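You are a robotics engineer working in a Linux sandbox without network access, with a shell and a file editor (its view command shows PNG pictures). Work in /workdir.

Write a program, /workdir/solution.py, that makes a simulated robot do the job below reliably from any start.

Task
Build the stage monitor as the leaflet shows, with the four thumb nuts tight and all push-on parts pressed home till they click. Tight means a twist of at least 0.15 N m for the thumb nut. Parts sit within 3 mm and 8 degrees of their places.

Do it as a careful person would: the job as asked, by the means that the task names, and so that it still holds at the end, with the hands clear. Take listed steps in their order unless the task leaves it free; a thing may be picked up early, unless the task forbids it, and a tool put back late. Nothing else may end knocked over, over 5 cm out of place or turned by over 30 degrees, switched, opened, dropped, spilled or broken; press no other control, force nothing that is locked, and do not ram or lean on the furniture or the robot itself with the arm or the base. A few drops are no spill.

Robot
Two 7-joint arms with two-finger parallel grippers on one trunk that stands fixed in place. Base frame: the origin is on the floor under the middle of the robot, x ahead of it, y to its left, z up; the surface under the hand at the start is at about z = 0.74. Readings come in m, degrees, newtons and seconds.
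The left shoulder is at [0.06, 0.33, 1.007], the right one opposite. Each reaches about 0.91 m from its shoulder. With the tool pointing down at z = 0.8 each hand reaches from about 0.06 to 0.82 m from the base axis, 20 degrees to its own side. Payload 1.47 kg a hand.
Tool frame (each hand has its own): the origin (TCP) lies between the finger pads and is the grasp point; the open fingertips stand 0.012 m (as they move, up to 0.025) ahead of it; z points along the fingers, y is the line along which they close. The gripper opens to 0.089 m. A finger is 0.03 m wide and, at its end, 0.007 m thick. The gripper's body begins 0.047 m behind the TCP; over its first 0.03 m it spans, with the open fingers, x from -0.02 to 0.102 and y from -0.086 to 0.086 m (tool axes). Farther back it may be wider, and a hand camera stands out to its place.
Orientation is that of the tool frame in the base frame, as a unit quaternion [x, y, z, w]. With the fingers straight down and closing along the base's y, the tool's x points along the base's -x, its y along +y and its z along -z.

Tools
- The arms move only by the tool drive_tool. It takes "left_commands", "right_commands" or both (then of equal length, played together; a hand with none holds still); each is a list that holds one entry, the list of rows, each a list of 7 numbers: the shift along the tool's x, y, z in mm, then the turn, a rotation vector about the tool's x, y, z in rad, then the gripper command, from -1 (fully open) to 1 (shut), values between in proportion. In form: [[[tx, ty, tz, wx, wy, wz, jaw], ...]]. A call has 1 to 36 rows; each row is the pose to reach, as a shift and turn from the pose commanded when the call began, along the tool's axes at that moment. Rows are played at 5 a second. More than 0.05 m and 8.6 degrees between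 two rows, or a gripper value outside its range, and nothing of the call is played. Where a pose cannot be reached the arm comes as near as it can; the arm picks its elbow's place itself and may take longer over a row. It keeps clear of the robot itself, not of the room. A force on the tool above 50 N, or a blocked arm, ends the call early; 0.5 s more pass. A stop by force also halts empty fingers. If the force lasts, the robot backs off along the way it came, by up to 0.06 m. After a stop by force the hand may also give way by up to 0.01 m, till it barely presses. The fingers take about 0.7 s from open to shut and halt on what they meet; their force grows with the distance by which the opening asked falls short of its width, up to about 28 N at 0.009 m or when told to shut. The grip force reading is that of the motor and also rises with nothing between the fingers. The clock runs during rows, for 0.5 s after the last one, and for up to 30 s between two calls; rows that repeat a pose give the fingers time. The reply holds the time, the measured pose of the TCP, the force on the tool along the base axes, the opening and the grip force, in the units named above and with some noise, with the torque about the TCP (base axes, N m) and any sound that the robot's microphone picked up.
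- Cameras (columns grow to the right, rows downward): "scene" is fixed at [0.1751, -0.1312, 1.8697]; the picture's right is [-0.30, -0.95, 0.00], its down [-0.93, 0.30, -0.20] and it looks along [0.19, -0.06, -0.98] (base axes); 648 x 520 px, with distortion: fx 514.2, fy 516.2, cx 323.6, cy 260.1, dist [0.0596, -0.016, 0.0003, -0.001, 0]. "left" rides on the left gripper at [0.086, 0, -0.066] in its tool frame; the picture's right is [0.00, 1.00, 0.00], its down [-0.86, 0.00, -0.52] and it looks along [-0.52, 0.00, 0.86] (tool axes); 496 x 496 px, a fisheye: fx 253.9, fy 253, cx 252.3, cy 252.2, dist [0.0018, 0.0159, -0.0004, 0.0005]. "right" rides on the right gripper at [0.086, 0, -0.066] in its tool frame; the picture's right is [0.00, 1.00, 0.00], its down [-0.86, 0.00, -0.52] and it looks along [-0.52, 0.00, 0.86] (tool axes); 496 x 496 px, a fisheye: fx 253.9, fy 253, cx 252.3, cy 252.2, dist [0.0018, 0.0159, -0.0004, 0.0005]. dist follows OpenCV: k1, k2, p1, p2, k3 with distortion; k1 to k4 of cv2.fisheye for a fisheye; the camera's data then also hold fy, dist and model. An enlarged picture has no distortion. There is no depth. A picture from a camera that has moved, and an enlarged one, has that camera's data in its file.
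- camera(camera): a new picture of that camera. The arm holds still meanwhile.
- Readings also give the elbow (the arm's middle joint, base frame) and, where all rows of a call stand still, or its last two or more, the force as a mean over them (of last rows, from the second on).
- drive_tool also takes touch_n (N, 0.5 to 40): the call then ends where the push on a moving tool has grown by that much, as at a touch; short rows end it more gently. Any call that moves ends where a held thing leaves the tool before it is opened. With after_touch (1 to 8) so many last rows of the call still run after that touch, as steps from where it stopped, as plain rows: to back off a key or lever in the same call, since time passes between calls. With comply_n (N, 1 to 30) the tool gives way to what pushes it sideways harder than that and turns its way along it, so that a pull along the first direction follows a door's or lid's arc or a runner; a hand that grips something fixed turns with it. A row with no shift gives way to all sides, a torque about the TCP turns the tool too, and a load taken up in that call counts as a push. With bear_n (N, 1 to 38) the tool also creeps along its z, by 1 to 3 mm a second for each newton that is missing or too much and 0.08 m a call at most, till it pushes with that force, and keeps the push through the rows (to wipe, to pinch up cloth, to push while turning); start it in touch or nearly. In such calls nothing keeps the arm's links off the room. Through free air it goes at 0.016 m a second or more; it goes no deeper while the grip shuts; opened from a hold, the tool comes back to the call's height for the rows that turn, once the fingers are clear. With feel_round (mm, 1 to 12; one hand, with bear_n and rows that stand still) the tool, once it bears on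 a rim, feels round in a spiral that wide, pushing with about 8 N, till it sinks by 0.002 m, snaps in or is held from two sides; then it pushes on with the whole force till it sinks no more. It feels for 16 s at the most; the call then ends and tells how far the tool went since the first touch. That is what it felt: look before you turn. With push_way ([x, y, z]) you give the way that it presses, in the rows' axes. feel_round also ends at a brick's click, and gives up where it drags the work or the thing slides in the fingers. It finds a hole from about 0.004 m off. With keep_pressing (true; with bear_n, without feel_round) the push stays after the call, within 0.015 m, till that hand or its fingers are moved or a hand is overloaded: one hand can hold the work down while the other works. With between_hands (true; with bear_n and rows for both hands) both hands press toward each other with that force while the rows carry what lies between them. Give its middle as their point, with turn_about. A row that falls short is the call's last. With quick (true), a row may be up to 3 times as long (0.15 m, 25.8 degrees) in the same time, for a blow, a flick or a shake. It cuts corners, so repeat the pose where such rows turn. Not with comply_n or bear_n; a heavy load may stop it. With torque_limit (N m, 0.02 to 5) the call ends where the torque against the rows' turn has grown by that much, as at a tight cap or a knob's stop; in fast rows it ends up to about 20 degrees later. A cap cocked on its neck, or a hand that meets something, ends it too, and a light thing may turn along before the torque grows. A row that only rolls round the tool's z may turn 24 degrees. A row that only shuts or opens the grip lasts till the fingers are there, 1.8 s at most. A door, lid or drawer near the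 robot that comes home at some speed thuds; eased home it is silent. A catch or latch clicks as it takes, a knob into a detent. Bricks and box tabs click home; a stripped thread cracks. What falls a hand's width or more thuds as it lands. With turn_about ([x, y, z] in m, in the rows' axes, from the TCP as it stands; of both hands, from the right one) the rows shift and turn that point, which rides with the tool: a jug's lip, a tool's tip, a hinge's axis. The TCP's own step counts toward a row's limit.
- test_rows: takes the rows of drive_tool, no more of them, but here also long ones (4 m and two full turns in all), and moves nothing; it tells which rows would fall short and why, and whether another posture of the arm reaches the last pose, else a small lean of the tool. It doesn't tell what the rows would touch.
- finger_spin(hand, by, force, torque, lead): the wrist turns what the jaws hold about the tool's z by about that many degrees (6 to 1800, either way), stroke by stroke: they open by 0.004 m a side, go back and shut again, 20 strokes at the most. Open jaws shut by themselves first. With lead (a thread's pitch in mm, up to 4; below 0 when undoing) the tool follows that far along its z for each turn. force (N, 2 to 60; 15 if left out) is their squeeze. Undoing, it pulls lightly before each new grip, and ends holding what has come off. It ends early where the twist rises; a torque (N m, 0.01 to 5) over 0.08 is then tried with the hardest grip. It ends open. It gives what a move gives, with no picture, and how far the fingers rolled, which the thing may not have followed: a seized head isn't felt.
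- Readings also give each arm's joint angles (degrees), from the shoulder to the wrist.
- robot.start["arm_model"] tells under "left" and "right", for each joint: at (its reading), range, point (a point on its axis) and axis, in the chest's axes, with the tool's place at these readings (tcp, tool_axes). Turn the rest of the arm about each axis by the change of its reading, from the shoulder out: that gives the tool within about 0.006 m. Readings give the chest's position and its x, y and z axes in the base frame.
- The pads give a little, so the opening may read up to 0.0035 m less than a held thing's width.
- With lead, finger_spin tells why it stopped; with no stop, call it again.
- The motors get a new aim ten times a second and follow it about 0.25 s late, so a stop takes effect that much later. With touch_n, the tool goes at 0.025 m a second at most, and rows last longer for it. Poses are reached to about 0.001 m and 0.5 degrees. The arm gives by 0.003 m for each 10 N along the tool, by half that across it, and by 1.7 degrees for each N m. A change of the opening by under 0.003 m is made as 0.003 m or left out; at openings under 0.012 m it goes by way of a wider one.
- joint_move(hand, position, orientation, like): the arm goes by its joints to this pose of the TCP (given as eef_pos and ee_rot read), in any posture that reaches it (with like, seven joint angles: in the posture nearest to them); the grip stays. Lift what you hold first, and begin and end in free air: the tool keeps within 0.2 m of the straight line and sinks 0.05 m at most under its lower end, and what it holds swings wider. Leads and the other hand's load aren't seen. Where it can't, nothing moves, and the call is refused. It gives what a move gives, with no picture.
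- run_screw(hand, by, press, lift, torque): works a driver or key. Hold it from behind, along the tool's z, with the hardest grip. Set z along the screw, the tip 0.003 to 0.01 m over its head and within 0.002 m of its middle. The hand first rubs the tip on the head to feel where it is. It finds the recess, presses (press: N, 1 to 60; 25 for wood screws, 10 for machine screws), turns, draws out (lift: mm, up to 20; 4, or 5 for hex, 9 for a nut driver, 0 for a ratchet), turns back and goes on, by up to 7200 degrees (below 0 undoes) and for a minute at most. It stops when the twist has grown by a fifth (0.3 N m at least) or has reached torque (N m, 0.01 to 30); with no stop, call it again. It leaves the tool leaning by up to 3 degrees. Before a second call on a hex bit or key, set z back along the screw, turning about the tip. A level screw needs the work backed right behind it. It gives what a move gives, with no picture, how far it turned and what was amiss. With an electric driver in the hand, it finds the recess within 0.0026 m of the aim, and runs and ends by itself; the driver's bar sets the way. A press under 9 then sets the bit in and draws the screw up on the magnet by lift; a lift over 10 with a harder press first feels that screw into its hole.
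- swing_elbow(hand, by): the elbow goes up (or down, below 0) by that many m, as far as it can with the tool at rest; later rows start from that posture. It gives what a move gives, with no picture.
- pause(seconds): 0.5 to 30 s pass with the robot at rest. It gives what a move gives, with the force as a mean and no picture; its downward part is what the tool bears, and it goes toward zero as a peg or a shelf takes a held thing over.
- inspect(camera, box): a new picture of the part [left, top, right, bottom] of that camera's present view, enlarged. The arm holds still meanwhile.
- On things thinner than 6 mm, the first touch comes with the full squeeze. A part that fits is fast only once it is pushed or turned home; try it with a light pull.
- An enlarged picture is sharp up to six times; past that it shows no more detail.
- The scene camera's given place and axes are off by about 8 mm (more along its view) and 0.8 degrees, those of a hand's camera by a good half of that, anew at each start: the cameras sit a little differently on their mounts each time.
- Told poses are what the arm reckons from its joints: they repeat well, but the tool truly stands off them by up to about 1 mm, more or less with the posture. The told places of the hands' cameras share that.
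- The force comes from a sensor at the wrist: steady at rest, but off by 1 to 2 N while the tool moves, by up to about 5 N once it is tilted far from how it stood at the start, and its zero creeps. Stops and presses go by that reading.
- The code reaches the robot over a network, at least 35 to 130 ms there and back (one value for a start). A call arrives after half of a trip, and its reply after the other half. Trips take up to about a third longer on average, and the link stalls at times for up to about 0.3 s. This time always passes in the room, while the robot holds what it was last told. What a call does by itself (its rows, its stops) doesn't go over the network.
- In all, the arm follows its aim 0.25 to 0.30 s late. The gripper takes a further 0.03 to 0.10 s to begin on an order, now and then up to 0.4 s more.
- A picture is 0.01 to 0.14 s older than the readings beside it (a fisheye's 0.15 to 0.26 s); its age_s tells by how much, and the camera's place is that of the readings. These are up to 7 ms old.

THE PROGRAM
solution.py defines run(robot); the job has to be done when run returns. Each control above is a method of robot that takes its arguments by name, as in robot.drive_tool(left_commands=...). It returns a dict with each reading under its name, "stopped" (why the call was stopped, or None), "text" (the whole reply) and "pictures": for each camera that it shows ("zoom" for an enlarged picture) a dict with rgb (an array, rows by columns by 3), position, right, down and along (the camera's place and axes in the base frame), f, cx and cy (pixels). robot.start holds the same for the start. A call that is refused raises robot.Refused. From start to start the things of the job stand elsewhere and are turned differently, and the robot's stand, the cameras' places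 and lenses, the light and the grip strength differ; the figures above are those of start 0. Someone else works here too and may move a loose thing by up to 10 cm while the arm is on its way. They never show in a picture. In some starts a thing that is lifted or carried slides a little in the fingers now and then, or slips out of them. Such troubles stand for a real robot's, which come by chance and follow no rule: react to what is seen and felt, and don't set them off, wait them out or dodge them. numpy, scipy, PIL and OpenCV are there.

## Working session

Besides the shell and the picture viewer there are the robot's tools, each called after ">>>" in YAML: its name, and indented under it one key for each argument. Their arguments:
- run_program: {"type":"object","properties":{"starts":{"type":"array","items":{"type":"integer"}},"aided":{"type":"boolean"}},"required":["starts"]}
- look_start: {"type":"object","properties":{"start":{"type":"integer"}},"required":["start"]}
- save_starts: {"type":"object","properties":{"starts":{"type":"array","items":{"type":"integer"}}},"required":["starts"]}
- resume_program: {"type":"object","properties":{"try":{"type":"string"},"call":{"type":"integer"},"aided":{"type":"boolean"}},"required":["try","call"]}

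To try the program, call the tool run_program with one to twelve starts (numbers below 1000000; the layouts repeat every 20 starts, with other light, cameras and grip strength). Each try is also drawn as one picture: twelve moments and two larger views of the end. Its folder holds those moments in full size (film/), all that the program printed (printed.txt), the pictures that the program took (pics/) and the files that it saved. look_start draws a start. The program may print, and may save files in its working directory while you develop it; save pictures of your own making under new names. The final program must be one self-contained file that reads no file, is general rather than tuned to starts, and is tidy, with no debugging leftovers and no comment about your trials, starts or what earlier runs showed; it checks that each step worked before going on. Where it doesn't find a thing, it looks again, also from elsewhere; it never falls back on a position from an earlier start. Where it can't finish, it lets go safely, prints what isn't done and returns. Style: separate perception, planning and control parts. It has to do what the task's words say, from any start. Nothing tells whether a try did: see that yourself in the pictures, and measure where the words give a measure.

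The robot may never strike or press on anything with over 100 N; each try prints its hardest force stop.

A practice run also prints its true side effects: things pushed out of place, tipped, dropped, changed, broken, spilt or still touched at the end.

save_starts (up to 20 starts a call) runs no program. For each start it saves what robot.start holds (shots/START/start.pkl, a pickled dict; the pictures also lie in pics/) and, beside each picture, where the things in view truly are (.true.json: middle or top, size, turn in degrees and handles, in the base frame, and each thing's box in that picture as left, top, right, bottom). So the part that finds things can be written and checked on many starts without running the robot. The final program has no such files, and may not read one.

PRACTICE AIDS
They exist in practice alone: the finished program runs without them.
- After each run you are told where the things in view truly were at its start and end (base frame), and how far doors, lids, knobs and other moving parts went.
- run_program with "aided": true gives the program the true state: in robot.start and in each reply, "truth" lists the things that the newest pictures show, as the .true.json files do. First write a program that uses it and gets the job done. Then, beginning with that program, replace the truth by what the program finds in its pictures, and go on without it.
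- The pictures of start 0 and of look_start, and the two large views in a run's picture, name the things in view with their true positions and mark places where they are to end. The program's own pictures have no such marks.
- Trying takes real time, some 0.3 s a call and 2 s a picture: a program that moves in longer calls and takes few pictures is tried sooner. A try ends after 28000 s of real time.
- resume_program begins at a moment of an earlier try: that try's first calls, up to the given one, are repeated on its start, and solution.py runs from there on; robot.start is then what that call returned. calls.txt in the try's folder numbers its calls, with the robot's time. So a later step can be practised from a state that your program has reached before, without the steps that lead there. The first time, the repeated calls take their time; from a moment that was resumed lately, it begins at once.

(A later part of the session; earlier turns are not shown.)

```bash
cd /workdir && wc -l src/*.py && cat src/a_geometry.py src/b_things.py
```

```text
  111 src/a_geometry.py
  281 src/b_things.py
  195 src/c1_view.py
  126 src/c2_find.py
  137 src/c3_bench.py
   83 src/d1_kin.py
  249 src/d2_plan.py
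   63 src/e_hand.py
 1245 total
"""Builds the stage monitor of the leaflet with a two-armed robot.

Sections: geometry, the things of the job, perception, planning, control, the job.
Lengths are in metres and angles in degrees unless a name or a factor says otherwise.
"""
import itertools
from dataclasses import dataclass
from functools import cache, cached_property

import cv2
import numpy as np
from scipy import ndimage
from scipy.spatial import ConvexHull
from scipy.spatial.transform import Rotation

# ======================================================================================
# Geometry
# ======================================================================================

MM = 1e-3
UP = np.array([0.0, 0.0, 1.0])


def unit(vectors):
    vectors = np.asarray(vectors, float)
    return vectors / np.maximum(np.linalg.norm(vectors, axis=-1, keepdims=True), 1e-12)


def turn(rotvec):
    """Rotation matrix of a rotation vector in radians."""
    return cv2.Rodrigues(np.asarray(rotvec, float))[0]


def turn_z(angle):
    return turn(UP * np.radians(angle))


def turn_onto(a, b):
    """The shortest rotation that takes the direction a to the direction b."""
    axis = np.cross(a, b)
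    if np.linalg.norm(axis) < 1e-9:
        axis = np.cross(a, np.roll(a, 1) + [0.3, -0.2, 0.1])
    return turn(unit(axis) * np.radians(angle_between(a, b)))


def angle_between(a, b):
    return np.degrees(np.arccos(np.clip(unit(a) @ unit(b), -1, 1)))


def bearing(vector):
    return np.degrees(np.arctan2(vector[1], vector[0]))


def wrap(angle):
    return (angle + 180) % 360 - 180


def facing(heading, tilt=0.0, roll=0.0):
    """Tool axes with the fingers down and the camera's side toward the heading.

    A positive tilt raises the camera's side; roll leans the tool along its closing line.
    """
    down = turn_z(heading) @ np.diag([1.0, -1.0, -1.0])
    return down @ Rotation.from_euler("yx", [tilt, roll], degrees=True).as_matrix()


class Pose:
    """A place and axes; calling it maps points from its own frame to the outer one."""

    def __init__(self, p=(0, 0, 0), R=np.eye(3)):
        self.p, self.R = np.array(p, float), np.array(R, float)

    def __call__(self, points):
        return np.asarray(points) @ self.R.T + self.p

    def __matmul__(self, other):
        return Pose(self(other.p), self.R @ other.R)

    def local(self, points):
        return (np.asarray(points) - self.p) @ self.R

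    def inverse(self):
        return Pose(-self.p @ self.R, self.R.T)

    def shifted(self, shift):
        return Pose(self.p + shift, self.R)

    def at_height(self, z):
        return Pose([self.p[0], self.p[1], z], self.R)

    def nudged(self, twist):
        """Shifted by twist[:3] and turned by twist[3:], both along its own axes."""
        return self @ Pose(twist[:3], turn(twist[3:6]))

    @property
    def axis(self):
        return self.R[:, 2]

    @property
    def heading(self):
        return bearing(self.R[:, 0])


def line(start, goal, step, swing=8.0):
    """Evenly spaced poses that lead from start to goal."""
    twist = Rotation.from_matrix(start.R.T @ goal.R).as_rotvec()
    count = max(np.linalg.norm(goal.p - start.p) / step, np.degrees(np.linalg.norm(twist)) / swing)
    shares = np.linspace(0, 1, int(count) + 2)[1:]
    return [Pose(start.p + (goal.p - start.p) * s, start.R @ turn(twist * s)) for s in shares]


# ======================================================================================
# The things of the job
# ======================================================================================

TABLE = 0.74
CABINET_TOP = TABLE + 0.1
TRAY_FLOOR = TABLE + 0.005
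WOOD = np.array([195.0, 155.0, 105.0])  # pictures are balanced so that the baffle has this colour


@dataclass(frozen=True)
class Tone:
    """Turns colours into a number that is high on one material; 0.1 is a faint step."""
    measure: object
    least: float = -9.0  # the material never reads lower than this
    signed: bool = True  # if not, there are three numbers, and any change in them counts

    def __neg__(self):
        return Tone(lambda rgb: -self.measure(rgb))


def hue(weights, least):
    """A tone that does not depend on brightness."""
    return Tone(lambda rgb: rgb @ np.float32(weights) / (rgb.sum(-1) + 30), least)


ANY = Tone(lambda rgb: np.log(rgb + 20) / 2, signed=False)
DARK = Tone(lambda rgb: -np.log(rgb.max(-1) + 15) / 2, -2.42)
PALE = Tone(lambda rgb: np.log(rgb.min(-1) + 15) / 2, 2.2)
GLEAM = Tone(lambda rgb: np.maximum(PALE.measure(rgb), 2.33) * 1.5, 3.5)
WOODY = Tone(lambda rgb: rgb @ np.float32([1, 0, -0.5]) / 120, 0.2)
BLUE = hue((0, -1.5, 1.5), 0.1)
RED = hue((1.3, -1.6, 0.3), 0.15)
YELLOW = hue((0.5, 1, -1.5), 0.2)
TEAL = hue((-1.6, 0.8, 0.8), 0.08)


# Shapes are convex pieces, each given by its corners; their arguments are in millimetres.
def ring(radius, z, x=0, y=0, count=48):
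    a = np.linspace(0, 2 * np.pi, count, endpoint=False)
    return np.c_[x + radius * np.cos(a), y + radius * np.sin(a), np.full(count, z)] * MM


def drum(*profile, x=0, y=0):
    """A body of revolution through (radius, height) pairs."""
    return np.vstack([ring(radius, z, x, y) for radius, z in profile])


def block(xs, ys, zs):
    return np.array(list(itertools.product(xs, ys, zs))) * MM


def rod(start, end, radius):
    circle = ring(radius, 0, count=16) @ turn_onto(UP, np.subtract(end, start)).T
    return np.vstack([circle + np.array(point) * MM for point in (start, end)])


def lugged_plate(*heights):
    """The outline that gasket and woofer share."""
    return np.vstack([ring(radius, z, x, y) for z in heights
                      for x, y, radius in [(0, 0, 58), *((x, y, 9) for x, y in LUGS)]])


def bent_bar(radius, foot):
    bend = [(60 + 12 * np.cos(a), 0, 29 + 12 * np.sin(a)) for a in np.linspace(0, np.pi / 2, 3)]
    path = [(72, 0, foot), *bend]
    path += [(-x, y, z) for x, y, z in path[::-1]]
    return [rod(start, end, radius) for start, end in zip(path, path[1:])]


@dataclass
class Patch:
    """Convex pieces whose joint outline shows in a tone."""
    tone: Tone
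    pieces: list
    behind: list = ()  # pieces that may hide some of that outline
    slack: float = 1.0  # above 1 for a gleam, whose edges shift with the light


@dataclass(eq=False)
class Kind:
    """A kind of thing, in its own frame: the origin under its middle, z up as it is fitted."""
    name: str
    patches: list
    solid: list
    lying: list = ()  # other patches, if it looks different on its side
    count: int = 1
    grain: float = 1.3 * MM  # the pixel size at which it is searched for
    symmetry: float = 0  # the turn about z that leaves it alike; 0 for a round thing
    rests: list = ((0, 0),)  # how it may lie: (tilt about x, mm that a rack lifts it)
    hold: tuple = ()  # the point, in mm, on which the pads close
    headings: tuple = (0,)  # of the tool as it holds, beyond those that symmetry gives
    width: float = 0  # of what the pads close on
    depth: float = 4.5 * MM  # how far the fingertips reach past the hold
    seats: list = ()  # in mm: a part's places on the cabinet, or a tray's places for the bars
    entry: float = 0  # how far above its seat it begins to engage
    press_gap: float = None  # the opening at which the fingertips bear on its top
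    clicks: bool = False

    def looks(self, pose):
        return self.lying if self.lying and pose.axis[2] < 0.7 else self.patches

    @cached_property
    def corners(self):
        return np.vstack(self.solid)

    @cached_property
    def middle(self):
        return (self.corners.min(0) + self.corners.max(0)) / 2

    @cached_property
    def core(self):
        """The middle of its longest piece."""
        return max(self.solid, key=lambda piece: np.ptp(piece, axis=0).max()).mean(0)

    @cached_property
    def size(self):
        return np.linalg.norm(self.corners - self.middle, axis=1).max()


@dataclass(eq=False)
class Thing:
    kind: Kind
    pose: Pose
    support: float = 1.0  # the share of its outline that the pictures bear out

    @property
    def middle(self):
        return self.pose(self.kind.middle)

    @property
    def tilt(self):
        return angle_between(self.pose.axis, UP)

    @property
    def pieces(self):
        return [self.pose(piece) for piece in self.kind.solid]

    @property
    def foot(self):
        return self.pose(self.kind.corners)[:, 2].min()


LUGS = [(-45, -45), (45, 45), (-45, 45), (45, -45)]
STUDS = [(x, y + 62) for x, y in LUGS]
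CORNER_PINS = [(-79, -134), (79, -134), (79, 134), (-79, 134)]
HOLES = [(0, 62, 49), (0, -60, 20.5), (-62, -82, 16.2), (62, -82, 16.2), (-66, -14, 5.2),
         (-72, 39, 4.2), (-72, 85, 4.2), (72, 39, 4.2), (72, 85, 4.2)]

CABINET = Kind(
    "cabinet", grain=4 * MM, symmetry=360,
    patches=[Patch(WOODY, [block((-95, 95), (-150, 150), (0,))]),
             *(Patch(-WOODY, [ring(r, 0, x, y)]) for x, y, r in HOLES)],
    solid=[block((-95, 95), (-150, 150), (-100, 0)), drum((3, 0), (3, 12.5), y=-124),
           *(drum((2.5, 0), (2.5, 17), x=x, y=y) for x, y in STUDS),
           *(drum((4, 0), (4, 8.5), x=x, y=y) for x, y in CORNER_PINS)])


def tray(name, tone, racks, seats=()):
    rims = [*(block((-160, 160), (y * 119, y * 125), (0, 12)) for y in (-1, 1)),
            *(block((x * 154, x * 160), (-125, 125), (0, 12)) for x in (-1, 1))]
    return Kind(name, [Patch(tone, [block((-160, 160), (-125, 125), (0, 11))]),
                       *(Patch(-tone, [rack]) for rack in racks)],
                [block((-160, 160), (-125, 125), (0, 5)), *rims, *racks],
                grain=4 * MM, symmetry=360, seats=seats)


TRAYS = {
    "right": tray("teal tray", TEAL, [block((15, 45), (-100, -70), (5, 24))]),
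    "left": tray("yellow tray", YELLOW,
                 [*(block((x - 11, x + 11), (-107, -37), (5, 19)) for x in (-27, 117)),
                  *(block((x - 4, x + 4), (-22, 114), (5, 13)) for x in (-104, -49))],
                 seats=[(45, -52, 8), (45, -92, 8)])}

TUBE_SOLID = [drum((15, 0), (16, 3), (16, 49)), drum((21, 48.5), (21, 58.5))]
TUBE = Kind(
    "port tube", [Patch(DARK, TUBE_SOLID)], TUBE_SOLID, count=2, grain=2.5 * MM,
    rests=[(0, 0), (84, 0), (180, 0)], hold=(0, 0, 53.5), width=42 * MM,
    seats=[(-62, -82, -48.5), (62, -82, -48.5)], entry=48.5 * MM, press_gap=28 * MM)

GASKET = Kind(
    "gasket",
    [Patch(RED, [lugged_plate(0, 5)]), Patch(-RED, [ring(48, 5)]),
     *(Patch(ANY, [ring(3.3, 5, x, y)]) for x, y in LUGS)],
    [lugged_plate(0, 5)], grain=2.5 * MM, symmetry=90, rests=[(0, 0), (0, 8)],
    hold=(0, 51.5, 2.5), headings=(0, 180), width=11 * MM, depth=3.5 * MM,
    seats=[(0, 62, 0)], entry=17 * MM)

WOOFER_PLUG = drum((11, 45), (11, 64), (8, 71), (2, 74))
WOOFER = Kind(
    "woofer",
    [Patch(DARK, [lugged_plate(47, 50)]), Patch(YELLOW, [ring(38.2, 49.7)], [WOOFER_PLUG]),
     *(Patch(ANY, [ring(3.3, 50, x, y)], [WOOFER_PLUG]) for x, y in LUGS)],
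    [lugged_plate(46, 50), drum((30, 0), (46, 46)), WOOFER_PLUG], grain=2.5 * MM, symmetry=90,
    hold=(0, 0, 58), headings=range(0, 90, 15), width=22 * MM, depth=6 * MM,
    seats=[(0, 62, -41)], entry=41 * MM)

NUT_SOLID = [drum((10, 0), (10, 10.8), (9.5, 11.7))]
NUT = Kind(
    "thumb nut",
    [Patch(ANY, [ring(9.6, 11.7)]), Patch(ANY, [ring(2.7, 11.7)]), Patch(ANY, NUT_SOLID)],
    NUT_SOLID, count=4, grain=1.1 * MM, hold=(0, 0, 7.5), width=21 * MM, depth=4 * MM,
    seats=[(x, y, 8.5) for x, y in STUDS], entry=8.5 * MM)

TWEETER_FLANGE = drum((25, 17.5), (25, 28), (23.7, 29.7))
TWEETER = Kind(
    "tweeter",
    [Patch(ANY, [ring(23.7, 29.7)]),
     Patch(DARK, [drum((12, 29.7), (10.4, 32.2), (6, 35), (0.5, 36))]),
     Patch(DARK, [drum((18.5, 0), (18.5, 17.5))], [TWEETER_FLANGE * (1.04, 1.04, 1)])],
    [drum((19, 0), (19, 17.5)), TWEETER_FLANGE], grain=1.8 * MM,
    hold=(0, 0, 24), width=50 * MM, depth=5 * MM, seats=[(0, -60, -19)], entry=19 * MM,
    press_gap=28 * MM)

HORN_SOLID = [drum((28.8, 0), (29, 24.2))]
HORN = Kind(
    "horn", [Patch(BLUE, HORN_SOLID)], HORN_SOLID, grain=2 * MM, hold=(0, 0, 16),
    width=58 * MM, depth=7 * MM, seats=[(0, -60, 0)], entry=16 * MM,
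    press_gap=47 * MM, clicks=True)

BAR_SOLID = [*bent_bar(5, 13), *(drum((2, 0), (4, 4), (4, 11), x=x) for x in (-72, 72)),
             *(drum((7, 11), (7, 13), x=x) for x in (-72, 72))]
BAR = Kind(
    "guard bar",
    [Patch(ANY, BAR_SOLID[3:4], BAR_SOLID[2:5:2]),
     Patch(ANY, [*BAR_SOLID[:3], BAR_SOLID[10]], BAR_SOLID[3:4]),
     Patch(ANY, [*BAR_SOLID[4:7], BAR_SOLID[9]], BAR_SOLID[3:4])],
    BAR_SOLID, count=2, grain=2 * MM, symmetry=180,
    rests=[(94, 0), (-94, 0), (110, -5), (-110, -5)],
    lying=[Patch(GLEAM, bent_bar(2.7, 3), slack=2), Patch(ANY, BAR_SOLID[7:], BAR_SOLID[:7], 1.3)],
    hold=(0, 0, 41), width=10 * MM, depth=7 * MM,
    seats=[(0, 39, -11), (0, 85, -11)], entry=11 * MM, press_gap=0, clicks=True)

FUSE_CAP, FUSE_STEM = drum((8.5, 18.2), (8.5, 32)), drum((3, 0), (5, 3), (5, 18.2))
FUSE = Kind(
    "fuse", [Patch(RED, [FUSE_CAP]), Patch(ANY, [FUSE_STEM], [drum((9.5, 17.2), (9.5, 32))])],
    [FUSE_CAP, FUSE_STEM], rests=[(0, 1), (88, 0)], hold=(0, 0, 25), width=17 * MM,
    seats=[(-66, -14, -18)], entry=18 * MM, press_gap=0, clicks=True)

KNOB_SOLID = [drum((11.5, 0), (11.5, 16.3))]
KNOB = Kind(
    "level knob", [Patch(PALE, [ring(11.4, 16.3)]), Patch(ANY, KNOB_SOLID)], KNOB_SOLID,
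    hold=(0, 0, 10), width=23 * MM, depth=5 * MM, seats=[(0, -124, 2)],
    entry=10.5 * MM, press_gap=0, clicks=True)

BUMPER_SOLID = [drum((11.1, 0), (11, 8.5), (10.7, 13.3))]
BUMPER = Kind(
    "bumper", [Patch(DARK, BUMPER_SOLID)], BUMPER_SOLID, count=4, hold=(0, 0, 8),
    width=22 * MM, seats=[(x, y, 0) for x, y in CORNER_PINS], entry=8.5 * MM, press_gap=0, clicks=True)

LEAFLET_ORDER = [TUBE, GASKET, WOOFER, NUT, TWEETER, HORN, BAR, FUSE, KNOB, BUMPER]
SEARCH_ORDER = [WOOFER, GASKET, BAR, HORN, TUBE, TWEETER, FUSE, NUT, KNOB, BUMPER]

FULL_GAP = 0.0889
LENS = np.array([0.086, 0, -0.066])  # in the tool's frame, as are the pieces below
HAND_BODY = [
    np.vstack([block((-22, 27), (-54, 54), (-45,)), block((-40, 40), (-50, 50), (-150,))]),
    drum((42, -150), (42, -185)), drum((42, -185), (60, -215), (60, -290)),
    block((-61, -30), (-22, 22), (-79, -122)),
    np.vstack([block((68, 108), (-19, 19), (-80,)), block((92,), (-19, 19), (-62, -102)),
               block((35,), (-8, 8), (-112, -130))])]


def fingertip(gap):
    """How far the fingertips stand ahead of the TCP; they swing on 55 mm links."""
    return np.sqrt(0.055 ** 2 - (gap / 2 - 0.009) ** 2) - 0.03


def finger_pieces(gap):
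    """Convex pieces that cover both fingers."""
    y, z = gap / 2 / MM, fingertip(gap) / MM
    pad = block((-15, 15), (y, y + 7), (z, z - 42))
    backing = block((-9, 9), (y, y + 14), (z - 8, z - 42))
    inner_link = np.vstack([block((-16, 16), (y + 2, y + 16), (z - 40,)),
                            block((-16, 16), (10, 28), (-60,))])
    outer_link = np.vstack([block((-8, 8), (y + 6, y + 18), (z - 42,)),
                            block((-8, 8), (40, 54 + 0.75 * y), (z - 66, z - 82))])
    return [piece * (1, side, 1) for piece in (pad, backing, inner_link, outer_link)
            for side in (1, -1)]
```

```bash
cd /workdir && cat src/c1_view.py src/c2_find.py
```

```text
# ======================================================================================
# Perception
# ======================================================================================

class View:
    """One picture of a hand's camera, with the lens and the fingers that show in it."""

    def __init__(self, picture, tool, gap, mount, gains):
        axes = np.transpose([picture["right"], picture["down"], picture["along"]])
        told = Pose(picture["position"], Rotation.from_matrix(axes).as_matrix())
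        self.tool, self.camera = tool, told.nudged(mount)
        self.gap, self.gains, self.rgb = gap, np.float32(gains), picture["rgb"]
        self.focal = np.array([picture["f"], picture.get("fy", picture["f"])])
        self.centre = np.array([picture["cx"], picture["cy"]])
        self.fisheye = picture["dist"] if picture.get("model") == "fisheye" else None

    def pixels(self, points):
        """Where points given in the camera's frame appear."""
        if self.fisheye is None:
            return points[..., :2] / np.maximum(points[..., 2:], 1e-6) * self.focal + self.centre
        radius = np.maximum(np.hypot(points[..., 0], points[..., 1]), 1e-9)
        angle = np.arctan2(radius, points[..., 2])
        bent = angle * np.polyval([*self.fisheye[::-1], 1], angle ** 2)
        return points[..., :2] * (bent / radius)[..., None] * self.focal + self.centre

    def project(self, points):
        return self.pixels(self.camera.local(points))

    def colours(self, pixels):
        """Balanced colours at a 2-D array of pixels."""
        return cv2.remap(self.rgb, np.float32(pixels), None, cv2.INTER_LINEAR) * self.gains

    def frames(self, pixels):
        """Which pixels lie in the picture."""
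        inside = ((pixels > 1) & (pixels < np.array(self.rgb.shape[1::-1]) - 2)).all(-1)
        if self.fisheye is not None:
            inside &= np.linalg.norm((pixels - self.centre) / self.focal, axis=-1) < 1.05
        return inside

    def unhidden(self, points, margin=1.5 * MM):
        """Which points, given in the camera's frame, are clear of the hand itself."""
        to_camera = self.camera.inverse() @ self.tool
        flat = points[..., :2] / np.maximum(points[..., 2:], 1e-6)
        clear = flat[..., 1] < 0.7
        for piece in map(to_camera, finger_pieces(self.gap)):
            clear &= beyond_hull(piece[:, :2] / piece[:, 2:], flat) > margin / 0.11
        return clear


def beyond_hull(corners, points):
    """About how far 2-D points lie outside the convex hull of corners; below 0 within it."""
    hull = corners[cv2.convexHull(np.float32(corners), returnPoints=False)[:, 0]]
    normals = unit(np.roll(hull, -1, 0) - hull) @ [[0, -1], [1, 0]]
    return (points @ normals.T - (hull * normals).sum(1)).max(-1)


def outline(pieces, eye, spacing, behind=()):
    """Points on the silhouette of convex pieces, and the outward direction at each."""
    middle = np.vstack(pieces).mean(0)
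    sight = Pose(eye, turn_onto(UP, unit(middle - eye)))
    step = spacing / np.linalg.norm(middle - eye)

    def flatten(points):
        local = sight.local(points)
        return local[:, :2] / np.maximum(local[:, 2:], 1e-3)

    flats, found = [flatten(piece) for piece in (*pieces, *behind)], []
    for piece, flat in zip(pieces, flats):
        order = cv2.convexHull(np.float32(flat), returnPoints=False)[:, 0]
        order = np.r_[order, order[0]]
        sides = np.diff(flat[order], axis=0)
        run = np.r_[0, np.cumsum(np.linalg.norm(sides, axis=1))]
        count = int(np.clip(run[-1] / step, 16, 120))
        at = (np.arange(count) + 0.5) * run[-1] / count
        points = np.transpose([np.interp(at, run, column) for column in piece[order].T])
        side = np.searchsorted(run, at) - 1
        normals = unit(sides[side]) @ [[0, -1], [1, 0]]
        outside = flatten(points) + normals * step * 0.4
        keep = np.ones(count, bool)
        for other in flats:
            if other is not flat:
                keep &= beyond_hull(other, outside) > 0
        outward = unit(np.cross(points - eye, np.diff(piece[order], axis=0)[side]))
        outward *= np.sign((outward * (normals @ sight.R.T[:2])).sum(1))[:, None]
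        found.append(np.c_[points, outward][keep])
    found = np.vstack(found)
    return found[:, :3], found[:, 3:]


class Edges:
    """The edges that a view shows near the outlines of patches that stand at a given pose."""

    def __init__(self, view, patches, seen, reach):
        self.view = view
        found = [self.search(patch, seen, reach) for patch in patches]
        self.points, self.normals, self.levels, self.found = map(np.concatenate, zip(*found))
        self.weights = np.concatenate([np.full(len(f[0]), 1 / (len(f[0]) + 30)) for f in found])

    def search(self, patch, seen, reach):
        view = self.view
        points, outward = outline(patch.pieces, seen.inverse().p, 1.2 * MM, patch.behind)
        here, outward = seen(points), outward @ seen.R.T
        pixels = view.pixels(here)
        across = (view.pixels(here + outward * 1e-4) - pixels) / 1e-4
        keep = view.frames(pixels) & view.unhidden(here)
        points, pixels, across = points[keep], pixels[keep], across[keep]
        if not len(points):
            return points, pixels, np.zeros(0), np.zeros(0, bool)
        along = view.pixels(here[keep] + np.cross(unit(here), outward)[keep] * 1e-4) - pixels
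        normals = unit(along) @ [[0, -1], [1, 0]]
        normals /= (normals * across).sum(1)[:, None]
        pixel = 1 / np.median(np.linalg.norm(across, axis=1))
        step = max(0.6 * pixel, reach / 16)
        reach = max(reach, 2.5 * pixel, 1.2 * MM * patch.slack)
        offsets = np.arange(-reach - 3 * step, reach + 3.5 * step, step)
        probes = pixels[:, None] + offsets[:, None] * across[:, None]
        rgb = sum(view.colours(probes + k * unit(along)[:, None]) for k in (-1.5, 0, 1.5)) / 3
        rgb = ndimage.gaussian_filter1d(rgb, 1.3, axis=1, mode="nearest")
        drop = -np.gradient(patch.tone.measure(rgb), axis=1) * 4
        if not patch.tone.signed:
            drop = np.linalg.norm(drop, axis=-1)
        inner = drop[:, 1:-1]
        peaks = (inner >= drop[:, :-2]) & (inner > drop[:, 2:]) & (inner > 0.06)
        peaks &= view.frames(probes[:, 1:-1])
        merit = peaks * inner / (1 + (offsets[1:-1] / reach) ** 2 * 2)
        best, rows = merit.argmax(1) + 1, np.arange(len(points))
        before, top, after = (drop[rows, best + k] for k in (-1, 0, 1))
        shift = 0.5 * (before - after) / np.minimum(before - 2 * top + after, -1e-9)
        levels = (pixels * normals).sum(1) + offsets[best] + np.clip(shift, -1, 1) * step
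        return points, normals / patch.slack, levels / patch.slack, peaks.any(1)

    def misses(self, seen):
        """How far each outline point lies outside its edge; a miss of 1 m where it has none."""
        pixels = self.view.pixels(seen(self.points))
        return np.where(self.found, (pixels * self.normals).sum(1) - self.levels, 1.0)

    def support(self, seen):
        """The share of the visible outline that lies on an edge; small patches count more."""
        return (abs(self.misses(seen)) < 0.7 * MM) @ self.weights / max(self.weights.sum(), 0.3)


def fit_outlines(patches, views, place, spread, reach):
    """Finds the x for which place(view, x), a pose in the camera's frame, fits all views.

    spread holds how far each entry of x may be from 0. Gives x and, for each view, the
    share of the visible outline that lies on an edge.
    """
    spread = np.array(spread, float)
    x, moves = np.zeros(len(spread)), np.diag(spread)[spread > 0]
    reaches = [reach]
    while reaches[-1] > 1.3 * MM or len(reaches) < 3:
        reaches.append(max(reaches[-1] * 0.6, 1.2 * MM))
    for reach in reaches:
        edges = [Edges(view, patches, place(view, x), reach) for view in views]

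        def misses(x):
            return np.concatenate([e.misses(place(e.view, x)) for e in edges])

        miss = misses(x)
        J = np.transpose([(misses(x + move * 1e-3) - miss) * 1e3 for move in moves])
        so_far, step = x[spread > 0] / spread[spread > 0], np.zeros(len(moves))
        for scale in reach * np.array([1, 0.5, 0.3, 0.2, 0.2]):
            weights = (miss < 0.5) / (1 + ((miss + J @ step) / scale) ** 2) ** 2 / (5 * scale) ** 2
            step = -np.linalg.solve(J.T * weights @ J + np.eye(len(moves)),
                                    J.T * weights @ miss + so_far)
        x = x + step @ moves
    return x, np.array([e.support(place(e.view, x)) for e in edges])


def adjust(thing, views, pivot, spread, reach):
    """The thing fitted to the views; spread is in mm and degrees, along and about the pivot's axes."""
    offset = pivot.inverse() @ thing.pose
    x, support = fit_outlines(thing.kind.looks(thing.pose), views,
                              lambda view, x: view.camera.inverse() @ pivot.nudged(x) @ offset,
                              np.r_[np.array(spread[:3]) * MM, np.radians(spread[3:])], reach)
    return Thing(thing.kind, pivot.nudged(x) @ offset, support.min())


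def calibrate(views, cabinet, spread):
    """The camera's offset on its mount, and the cabinet's pose, from views at several headings."""
    def place(view, x):
        return view.camera.nudged(x[:6]).inverse() @ cabinet.nudged(x[6:])

    spreads = [0.01] * 3 + [0.02] * 3 + [spread, spread, 0, 0, 0, spread * 10]
    x, support = fit_outlines(CABINET.patches, views, place, spreads, 14 * MM)
    return x[:6], cabinet.nudged(x[6:]), support


def colour_gains(view, cabinet):
    """Channel gains that give the baffle its usual colour."""
    points = cabinet(block(np.arange(-85, 86, 5), np.arange(-40, 6, 5), (0,)))
    pixels = view.project(points[view.unhidden(view.camera.local(points), 0.005)])
    return WOOD / np.median(view.colours(pixels[None])[0], axis=0)


def plan_view(view, centre, half, grain):
    """The picture laid on the level plane through centre, and where it shows that plane."""
    count = int(np.ceil(half / grain))
    ticks = (np.arange(4 * count + 2) - 2 * count - 0.5) * grain / 2
    x, y = np.meshgrid(ticks, ticks)
    points = view.camera.local(centre + np.dstack([x, y, np.zeros_like(x)]))
    pixels = view.pixels(points)
    rgb = cv2.resize(view.colours(pixels), None, fx=0.5, fy=0.5, interpolation=cv2.INTER_AREA)
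    return rgb, view.frames(pixels[::2, ::2]) & view.unhidden(points[::2, ::2], 5 * MM)


def edge_directions(rgb, tone):
    """Per pixel a complex number of size up to 1: the way out of the tone's material.

    Where the tone has no sign, the two sides are alike, so the angle is doubled.
    """
    layers = np.maximum(tone.measure(rgb), tone.least)
    down, right = np.gradient(cv2.GaussianBlur(np.float32(layers), (0, 0), 1.1), axis=(0, 1))
    slope = -(right + 1j * down)
    if not tone.signed:
        squared = (slope ** 2).mean(-1)
        return squared / (abs(squared) + 0.012 ** 2)
    return slope / np.hypot(abs(slope), 0.02)


def resting_poses(kind, rest, centre):
    """The kind in every heading, with its middle over centre, at rest on the level of centre."""
    tilt, lift = rest
    span = kind.symmetry or (0 if tilt % 180 == 0 else 360)
    count = int(np.ceil(np.radians(span) * kind.size / (2.4 * kind.grain))) or 1
    for yaw in np.arange(count) * span / count:
        R = turn_z(yaw) @ turn([np.radians(tilt), 0, 0])
        foot = 0 if kind is CABINET else (kind.corners @ R.T)[:, 2].min()
        yield Pose(centre - np.r_[(R @ kind.middle)[:2], foot - lift * MM], R)


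def stencils(kind, pose, eye, plane, wing):
    """By tone, the edge directions that the kind would show in a plan view round plane."""
    def laid_flat(points):
        points = pose(points)
        flat = eye + (points - eye) * (plane[2] - eye[2]) / (points[:, 2:] - eye[2]) - plane
        return (flat[:, 0] + 1j * flat[:, 1]) / kind.grain

    drawn = {patch.tone: np.zeros((2 * wing + 1,) * 2, complex) for patch in kind.looks(pose)}
    for patch in kind.looks(pose):
        points, outward = outline(patch.pieces, pose.local(eye), kind.grain, patch.behind)
        at = laid_flat(points)
        along = laid_flat(points + np.cross(unit(points - pose.local(eye)), outward) * MM) - at
        cells = [np.clip(np.rint(v).astype(int) + wing, 0, 2 * wing) for v in (at.imag, at.real)]
        across = 1j * along / abs(along)
        np.add.at(drawn[patch.tone], tuple(cells), across if patch.tone.signed else across ** 2)
    total = sum(abs(stencil).sum() for stencil in drawn.values())
    return {tone: stencil / total for tone, stencil in drawn.items()}


def two_layers(image):
    return np.float32(np.dstack([image.real, image.imag]))


def match(kind, view, centre, radius, least, rests=None):
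    """Guesses at the kind in the square round centre whose outlines score at least so much."""
    plane = centre + UP * max(kind.middle[2], 0)
    wing = int(1.5 * kind.size / kind.grain) + 2
    rgb, shown = plan_view(view, plane, radius + wing * kind.grain, kind.grain)
    main = kind.patches[0].tone
    if main.signed and (shown & (main.measure(rgb) > main.least + 0.08)).sum() < 20:
        return []
    fields = {tone: two_layers(edge_directions(rgb, tone) * shown)
              for tone in {patch.tone for patch in (*kind.patches, *kind.lying)}}
    guesses = []
    for rest in rests or kind.rests:
        poses = list(resting_poses(kind, rest, centre))
        scores = np.array([
            sum(cv2.matchTemplate(fields[tone], two_layers(stencil), cv2.TM_CCORR)
                for tone, stencil in stencils(kind, pose, view.camera.p, plane, wing).items())
            for pose in poses])
        peaks = scores >= ndimage.maximum_filter(scores, (9, 7, 7), mode=("wrap", "nearest", "nearest"))
        for k, i, j in np.argwhere(peaks & (scores > least)):
            shift = (np.array([j, i]) - scores.shape[1] // 2) * kind.grain
            guesses.append(Thing(kind, poses[k].shifted([*shift, 0]), scores[k, i, j]))
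    return sorted(guesses, key=lambda guess: -guess.support)


def refine(thing, views, reach, rise=4.0):
    """A thing at rest, fitted to the views; it may be higher or lower than thought by rise mm."""
    lean = 8 if 15 < thing.tilt < 165 else 1 if thing.kind.hold else 0
    return adjust(thing, views, Pose(thing.middle), (10, 10, rise, lean, lean, 8), reach)


def identify(kind, view, point, level):
    """Fits of the kind, at rest on that level, where a close view shows the point; best first."""
    fits, ray = [], point - view.camera.p
    for rest in kind.rests:
        height = next(resting_poses(kind, rest, UP * level))(kind.middle)[2]
        centre = point + ray * (height - point[2]) / ray[2]
        guesses = match(kind, view, np.r_[centre[:2], level], 0.008 + kind.size / 5, 0.2, [rest])
        fits += [refine(guess, [view], 2.2 * kind.grain) for guess in guesses[:3]
                 if guess.support > guesses[0].support - 0.15]
    return sorted(fits, key=lambda thing: (thing.tilt > 165) * 0.1 - thing.support)


def find_board(view, cabinet):
    """The room taken by a large printed board that stands on the table, as convex pieces."""
    grain = 4 * MM
    rgb, shown = plan_view(view, cabinet.at_height(TABLE).p, 0.5, grain)
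    level = rgb.min(-1)
    grey = shown & (level > 0.8 * rgb.max(-1))
    busy = cv2.morphologyEx(np.log(level + 20), cv2.MORPH_GRADIENT, np.ones((3, 3))) > 0.15
    paper = grey & (level > 0.85 * np.median(level[grey]))
    mask = cv2.morphologyEx(np.uint8(paper & busy), cv2.MORPH_CLOSE, np.ones((13, 13)))
    labels, count = ndimage.label(cv2.morphologyEx(mask, cv2.MORPH_OPEN, np.ones((11, 11))))
    large = [k for k in range(1, count + 1) if (labels == k).sum() * grain ** 2 > 0.008]
    if not large:
        return []
    hull = cv2.convexHull(cv2.findNonZero(np.uint8(np.isin(labels, large))))
    corners = (cv2.approxPolyDP(hull, 4, True)[:, 0] - len(rgb) // 2) * grain + cabinet.p[:2]
    sides = [side for side in zip(corners, np.roll(corners, 1, 0))
             if np.linalg.norm(side[0] - side[1]) > 0.15]
    if not sides:
        return []
    a, b = min(sides, key=lambda side: np.linalg.norm(np.mean(side, 0) - cabinet.p[:2]))
    back = unit([b[1] - a[1], a[0] - b[0]])
    back *= np.sign(back @ (a - cabinet.p[:2]))
    return [np.array([[*point, TABLE + 0.4] for point in (a, b, b + 0.2 * back, a + 0.2 * back)])]
```

```bash
cd /workdir && cat src/c3_bench.py src/d1_kin.py
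```

```text
class Camera:
    """The camera of one hand, with what has been learnt about its mount and its colours."""

    def __init__(self, robot, side):
        self.robot, self.side = robot, side
        self.mount, self.gains = np.zeros(6), np.ones(3)
        self.wide = None

    def glance(self, tool, gap):
        picture = self.robot.camera(camera=self.side)["pictures"][self.side]
        self.wide = View(picture, tool, gap, self.mount, self.gains)
        return self.wide

    def zoom(self, point, half):
        """An enlarged view of a ball round the point, from where the last glance was taken."""
        wide, edge = self.wide, len(self.wide.rgb)
        seen = wide.camera.local(point)
        pixels = wide.pixels(seen + ring(half / MM, 0) @ turn_onto(UP, unit(seen)).T)
        radius = np.clip(np.ptp(pixels, axis=0).max() / 2, 0.07 * edge, 0.36 * edge)
        centre = np.clip((pixels.min(0) + pixels.max(0)) / 2, radius, edge - radius)
        box = [int(value) for value in (*(centre - radius), *(centre + radius))]
        picture = self.robot.inspect(camera=self.side, box=box)["pictures"]["zoom"]
        return View(picture, wide.tool, wide.gap, self.mount, self.gains)

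    def close_up(self, thing):
        return self.zoom(thing.middle, thing.kind.size + 0.015)


LEAST_SUPPORT, AMPLE_SUPPORT = 0.42, 0.72


def clash(a, b, view):
    """Whether two things lay claim to the same spot of a picture."""
    def within(thing, other):
        core = view.project(thing.pose(thing.kind.core))
        return any(beyond_hull(view.project(piece), core) < 0 for piece in other.pieces)

    return (a.kind is b.kind or a.kind.size <= b.kind.size) and within(a, b) or (
        (a.kind is b.kind or b.kind.size < a.kind.size) and within(b, a))


class Bench:
    """What is known of the table: the cabinet, the trays, the parts and other tall things."""

    def __init__(self):
        self.cabinet = None
        self.trays = {}
        self.clutter = []
        self.loose, self.fitted = [], []

    def pieces(self, without=None):
        things = [Thing(CABINET, self.cabinet), *self.trays.values(), *self.loose, *self.fitted]
        return [piece for thing in things if thing is not without
                for piece in thing.pieces] + self.clutter

    def of_kind(self, kind):
        return [thing for thing in self.loose if thing.kind is kind]

    def missing(self, kind):
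        return kind.count - sum(thing.kind is kind for thing in self.loose + self.fitted)

    def over_cabinet(self, points, margin=0.0):
        return (abs(self.cabinet.local(points)[..., :2]) < CABINET.corners[:, :2].max(0) + margin).all(-1)

    def in_plain_view(self, thing, view):
        """Whether neither the hand nor the cabinet hides the thing, and it is near enough."""
        middle, seen = thing.middle, view.camera.local(thing.middle)
        ray = np.linspace(middle, view.camera.p, 80)
        behind = middle[2] < CABINET_TOP and self.over_cabinet(ray[ray[:, 2] < CABINET_TOP + 0.03]).any()
        return (not behind and angle_between(middle - view.camera.p, -UP) < 48
                and view.frames(view.pixels(seen)) and view.unhidden(seen, 0.01))

    def find_tray(self, camera, kind, centre):
        guesses = match(kind, camera.wide, np.r_[centre[:2], TABLE], 0.14, 0.25)[:3]
        if guesses:
            view = camera.close_up(guesses[0])
            tray = max((refine(guess, [view], 0.008, rise=0.5) for guess in guesses),
                       key=lambda thing: thing.support)
            if tray.support > 0.3:
                self.trays[kind] = tray

    def check(self, camera):
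        """Forgets the loose things that are no longer where they were."""
        for thing in list(self.loose):
            if self.in_plain_view(thing, camera.wide):
                now = refine(thing, [camera.close_up(thing)], 4 * MM, rise=1)
                if now.support < max(thing.support - 0.25, LEAST_SUPPORT):
                    self.loose.remove(thing)
                else:
                    thing.pose = now.pose

    def search_racks(self, camera):
        """A bar can only stand upright in its rack."""
        for tray in self.trays.values():
            for seat in tray.kind.seats:
                guess = Thing(BAR, tray.pose @ Pose(np.array(seat) * MM))
                if self.missing(BAR) and self.in_plain_view(guess, camera.wide):
                    thing = refine(guess, [camera.close_up(guess)], 2 * MM, rise=1)
                    if thing.support > 0.6:
                        self.admit(thing, camera.wide)

    def search(self, camera, kind, centre):
        """Looks for missing things of the kind on the level of centre, in the squares round it."""
        if kind is BAR:
            self.search_racks(camera)
        if not self.missing(kind):
            return
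        half, wide = 0.125, camera.wide
        guesses = [guess for x, y in itertools.product((-half, half), repeat=2)
                   for guess in match(kind, wide, centre + (x, y, 0), half, 0.3)]
        on_top = centre[2] > CABINET_TOP - 0.01
        looks, tried, doubtful = self.missing(kind) + 5, [], []
        for guess in sorted(guesses, key=lambda guess: -guess.support):
            if len(tried) == looks or not self.missing(kind):
                break
            known = [thing for thing in self.loose + self.fitted
                     if thing.support > AMPLE_SUPPORT or thing.kind.size >= 1.5 * kind.size
                     or thing.kind is kind]
            if (self.over_cabinet(guess.middle) == on_top and self.in_plain_view(guess, wide)
                    and not any(clash(guess, other, wide) for other in known + tried)):
                tried.append(guess)
                fits = identify(kind, camera.close_up(guess), guess.middle, centre[2])
                for thing in fits[:1]:
                    if thing.support > AMPLE_SUPPORT:
                        self.admit(thing, camera.wide)
                    elif thing.support > LEAST_SUPPORT:
                        doubtful.append(thing)
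        for thing in sorted(doubtful, key=lambda thing: -thing.support):
            self.admit(thing, camera.wide)

    def admit(self, thing, view):
        """Takes the thing in, in place of any that explain the same spot less well."""
        rivals = [other for other in self.loose + self.fitted if clash(thing, other, view)]
        if self.missing(thing.kind) and all(other.support < thing.support - 0.1 for other in rivals):
            self.loose = [other for other in self.loose if other not in rivals] + [thing]


# ======================================================================================
# Planning
# ======================================================================================

SWING_HEIGHT = CABINET_TOP + 0.08  # an empty hand stays above this when it moves by its joints


class Mishap(Exception):
    """A step did not go as planned."""


class Arm:
    """The joint chain of one arm, to foresee which poses it reaches and in what posture."""

    def __init__(self, start, side):
        model = start["arm_model"][side]
        chest = Pose(start["chest position"], np.transpose(start["chest axes"]))
        self.side, self.mirror = side, 1 if side == "right" else -1
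        self.rest, self.limits = np.array(model["at"]), np.array(model["range"])
        self.points, self.axes = chest(model["point"]), unit(model["axis"]) @ chest.R.T
        axes = Rotation.from_matrix(np.transpose(model["tool_axes"])).as_matrix()
        self.tool = chest @ Pose(model["tcp"], axes)
        self.shoulder = self.points[0]

    def forward(self, joints):
        """For rows of joint angles: the tool's place and axes, and each joint's point and axis."""
        R, p, points, axes = np.tile(np.eye(3), (len(joints), 1, 1)), 0, [], []
        for point, axis, angles in zip(self.points, self.axes, np.radians(joints - self.rest).T):
            points.append(R @ point + p)
            axes.append(R @ axis)
            K = np.cross(np.eye(3), axis)
            R = R @ (np.eye(3) + np.multiply.outer(np.sin(angles), K)
                     + np.multiply.outer(1 - np.cos(angles), K @ K))
            p = points[-1] - R @ point
        return R @ self.tool.p + p, R @ self.tool.R, np.stack(points, 1), np.stack(axes, 1)

    def solve(self, places, turns, joints):
        """Joint angles near the given ones, the third kept, for rows of tool poses; else NaN."""
        joints, free, open_rows = joints.copy(), [0, 1, 3, 4, 5, 6], np.arange(len(joints))
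        for _ in range(25):
            p, R, points, axes = self.forward(joints[open_rows])
            twists = Rotation.from_matrix(turns[open_rows] @ R.transpose(0, 2, 1)).as_rotvec()
            errors = np.c_[places[open_rows] - p, 0.3 * twists]
            J = np.dstack([np.cross(axes, p[:, None] - points), 0.3 * axes])[:, free]
            steps = np.degrees(np.linalg.solve(J @ J.transpose(0, 2, 1) + 1e-4 * np.eye(6),
                                               J @ errors[..., None])[..., 0])
            steps *= 25 / np.maximum(abs(steps).max(1, keepdims=True), 25)
            joints[np.ix_(open_rows, free)] += steps
            open_rows = open_rows[np.linalg.norm(errors, axis=1) > 3e-4]
            if not len(open_rows):
                break
        joints[open_rows] = np.nan
        return wrap(joints)

    def strain(self, joints):
        """0 for an easy posture, more near the joints' limits or a straight elbow, or infinite."""
        room = np.minimum(joints - self.limits[:, 0], self.limits[:, 1] - joints)
        room[:, 3] = np.minimum(room[:, 3], (joints[:, 3] - 20) / 2)
        room = room.min(1)
        strain = np.maximum(30 - room, 0) ** 2 / 200 + abs(joints[:, 2]) / 45
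        return np.where(room > 5, strain, np.inf)

    def postures(self, poses):
        """For each tool pose the easiest joint angles, and their strain."""
        swivels = np.array([0, -25, 25, -50, 50])
        places = np.repeat([pose.p for pose in poses], len(swivels), 0)
        turns = np.repeat([pose.R for pose in poses], len(swivels), 0)
        reach = places - 0.25 * turns[:, :, 2] - self.shoulder
        level = turns[:, :, 0] - turns[:, :, 2] * turns[:, 2:, 0] / (turns[:, 2:, 2] - 1.001)
        joints = np.tile([0.0, 0, 0, 110, 0, 70, 0], (len(places), 1))
        joints[:, 2] = np.tile(swivels, len(poses))
        joints[:, 0] = self.mirror * bearing(reach.T) - joints[:, 2]
        joints[:, 6] = wrap(self.mirror * (bearing(reach.T) - bearing(level.T)))
        joints = self.solve(places, turns, joints)
        strain = self.strain(joints).reshape(len(poses), -1)
        best = np.arange(len(poses)) * len(swivels) + strain.argmin(1)
        return joints[best], strain.min(1)

    def posture(self, pose):
        joints, strain = self.postures([pose])
        return joints[0] if np.isfinite(strain[0]) else None
```

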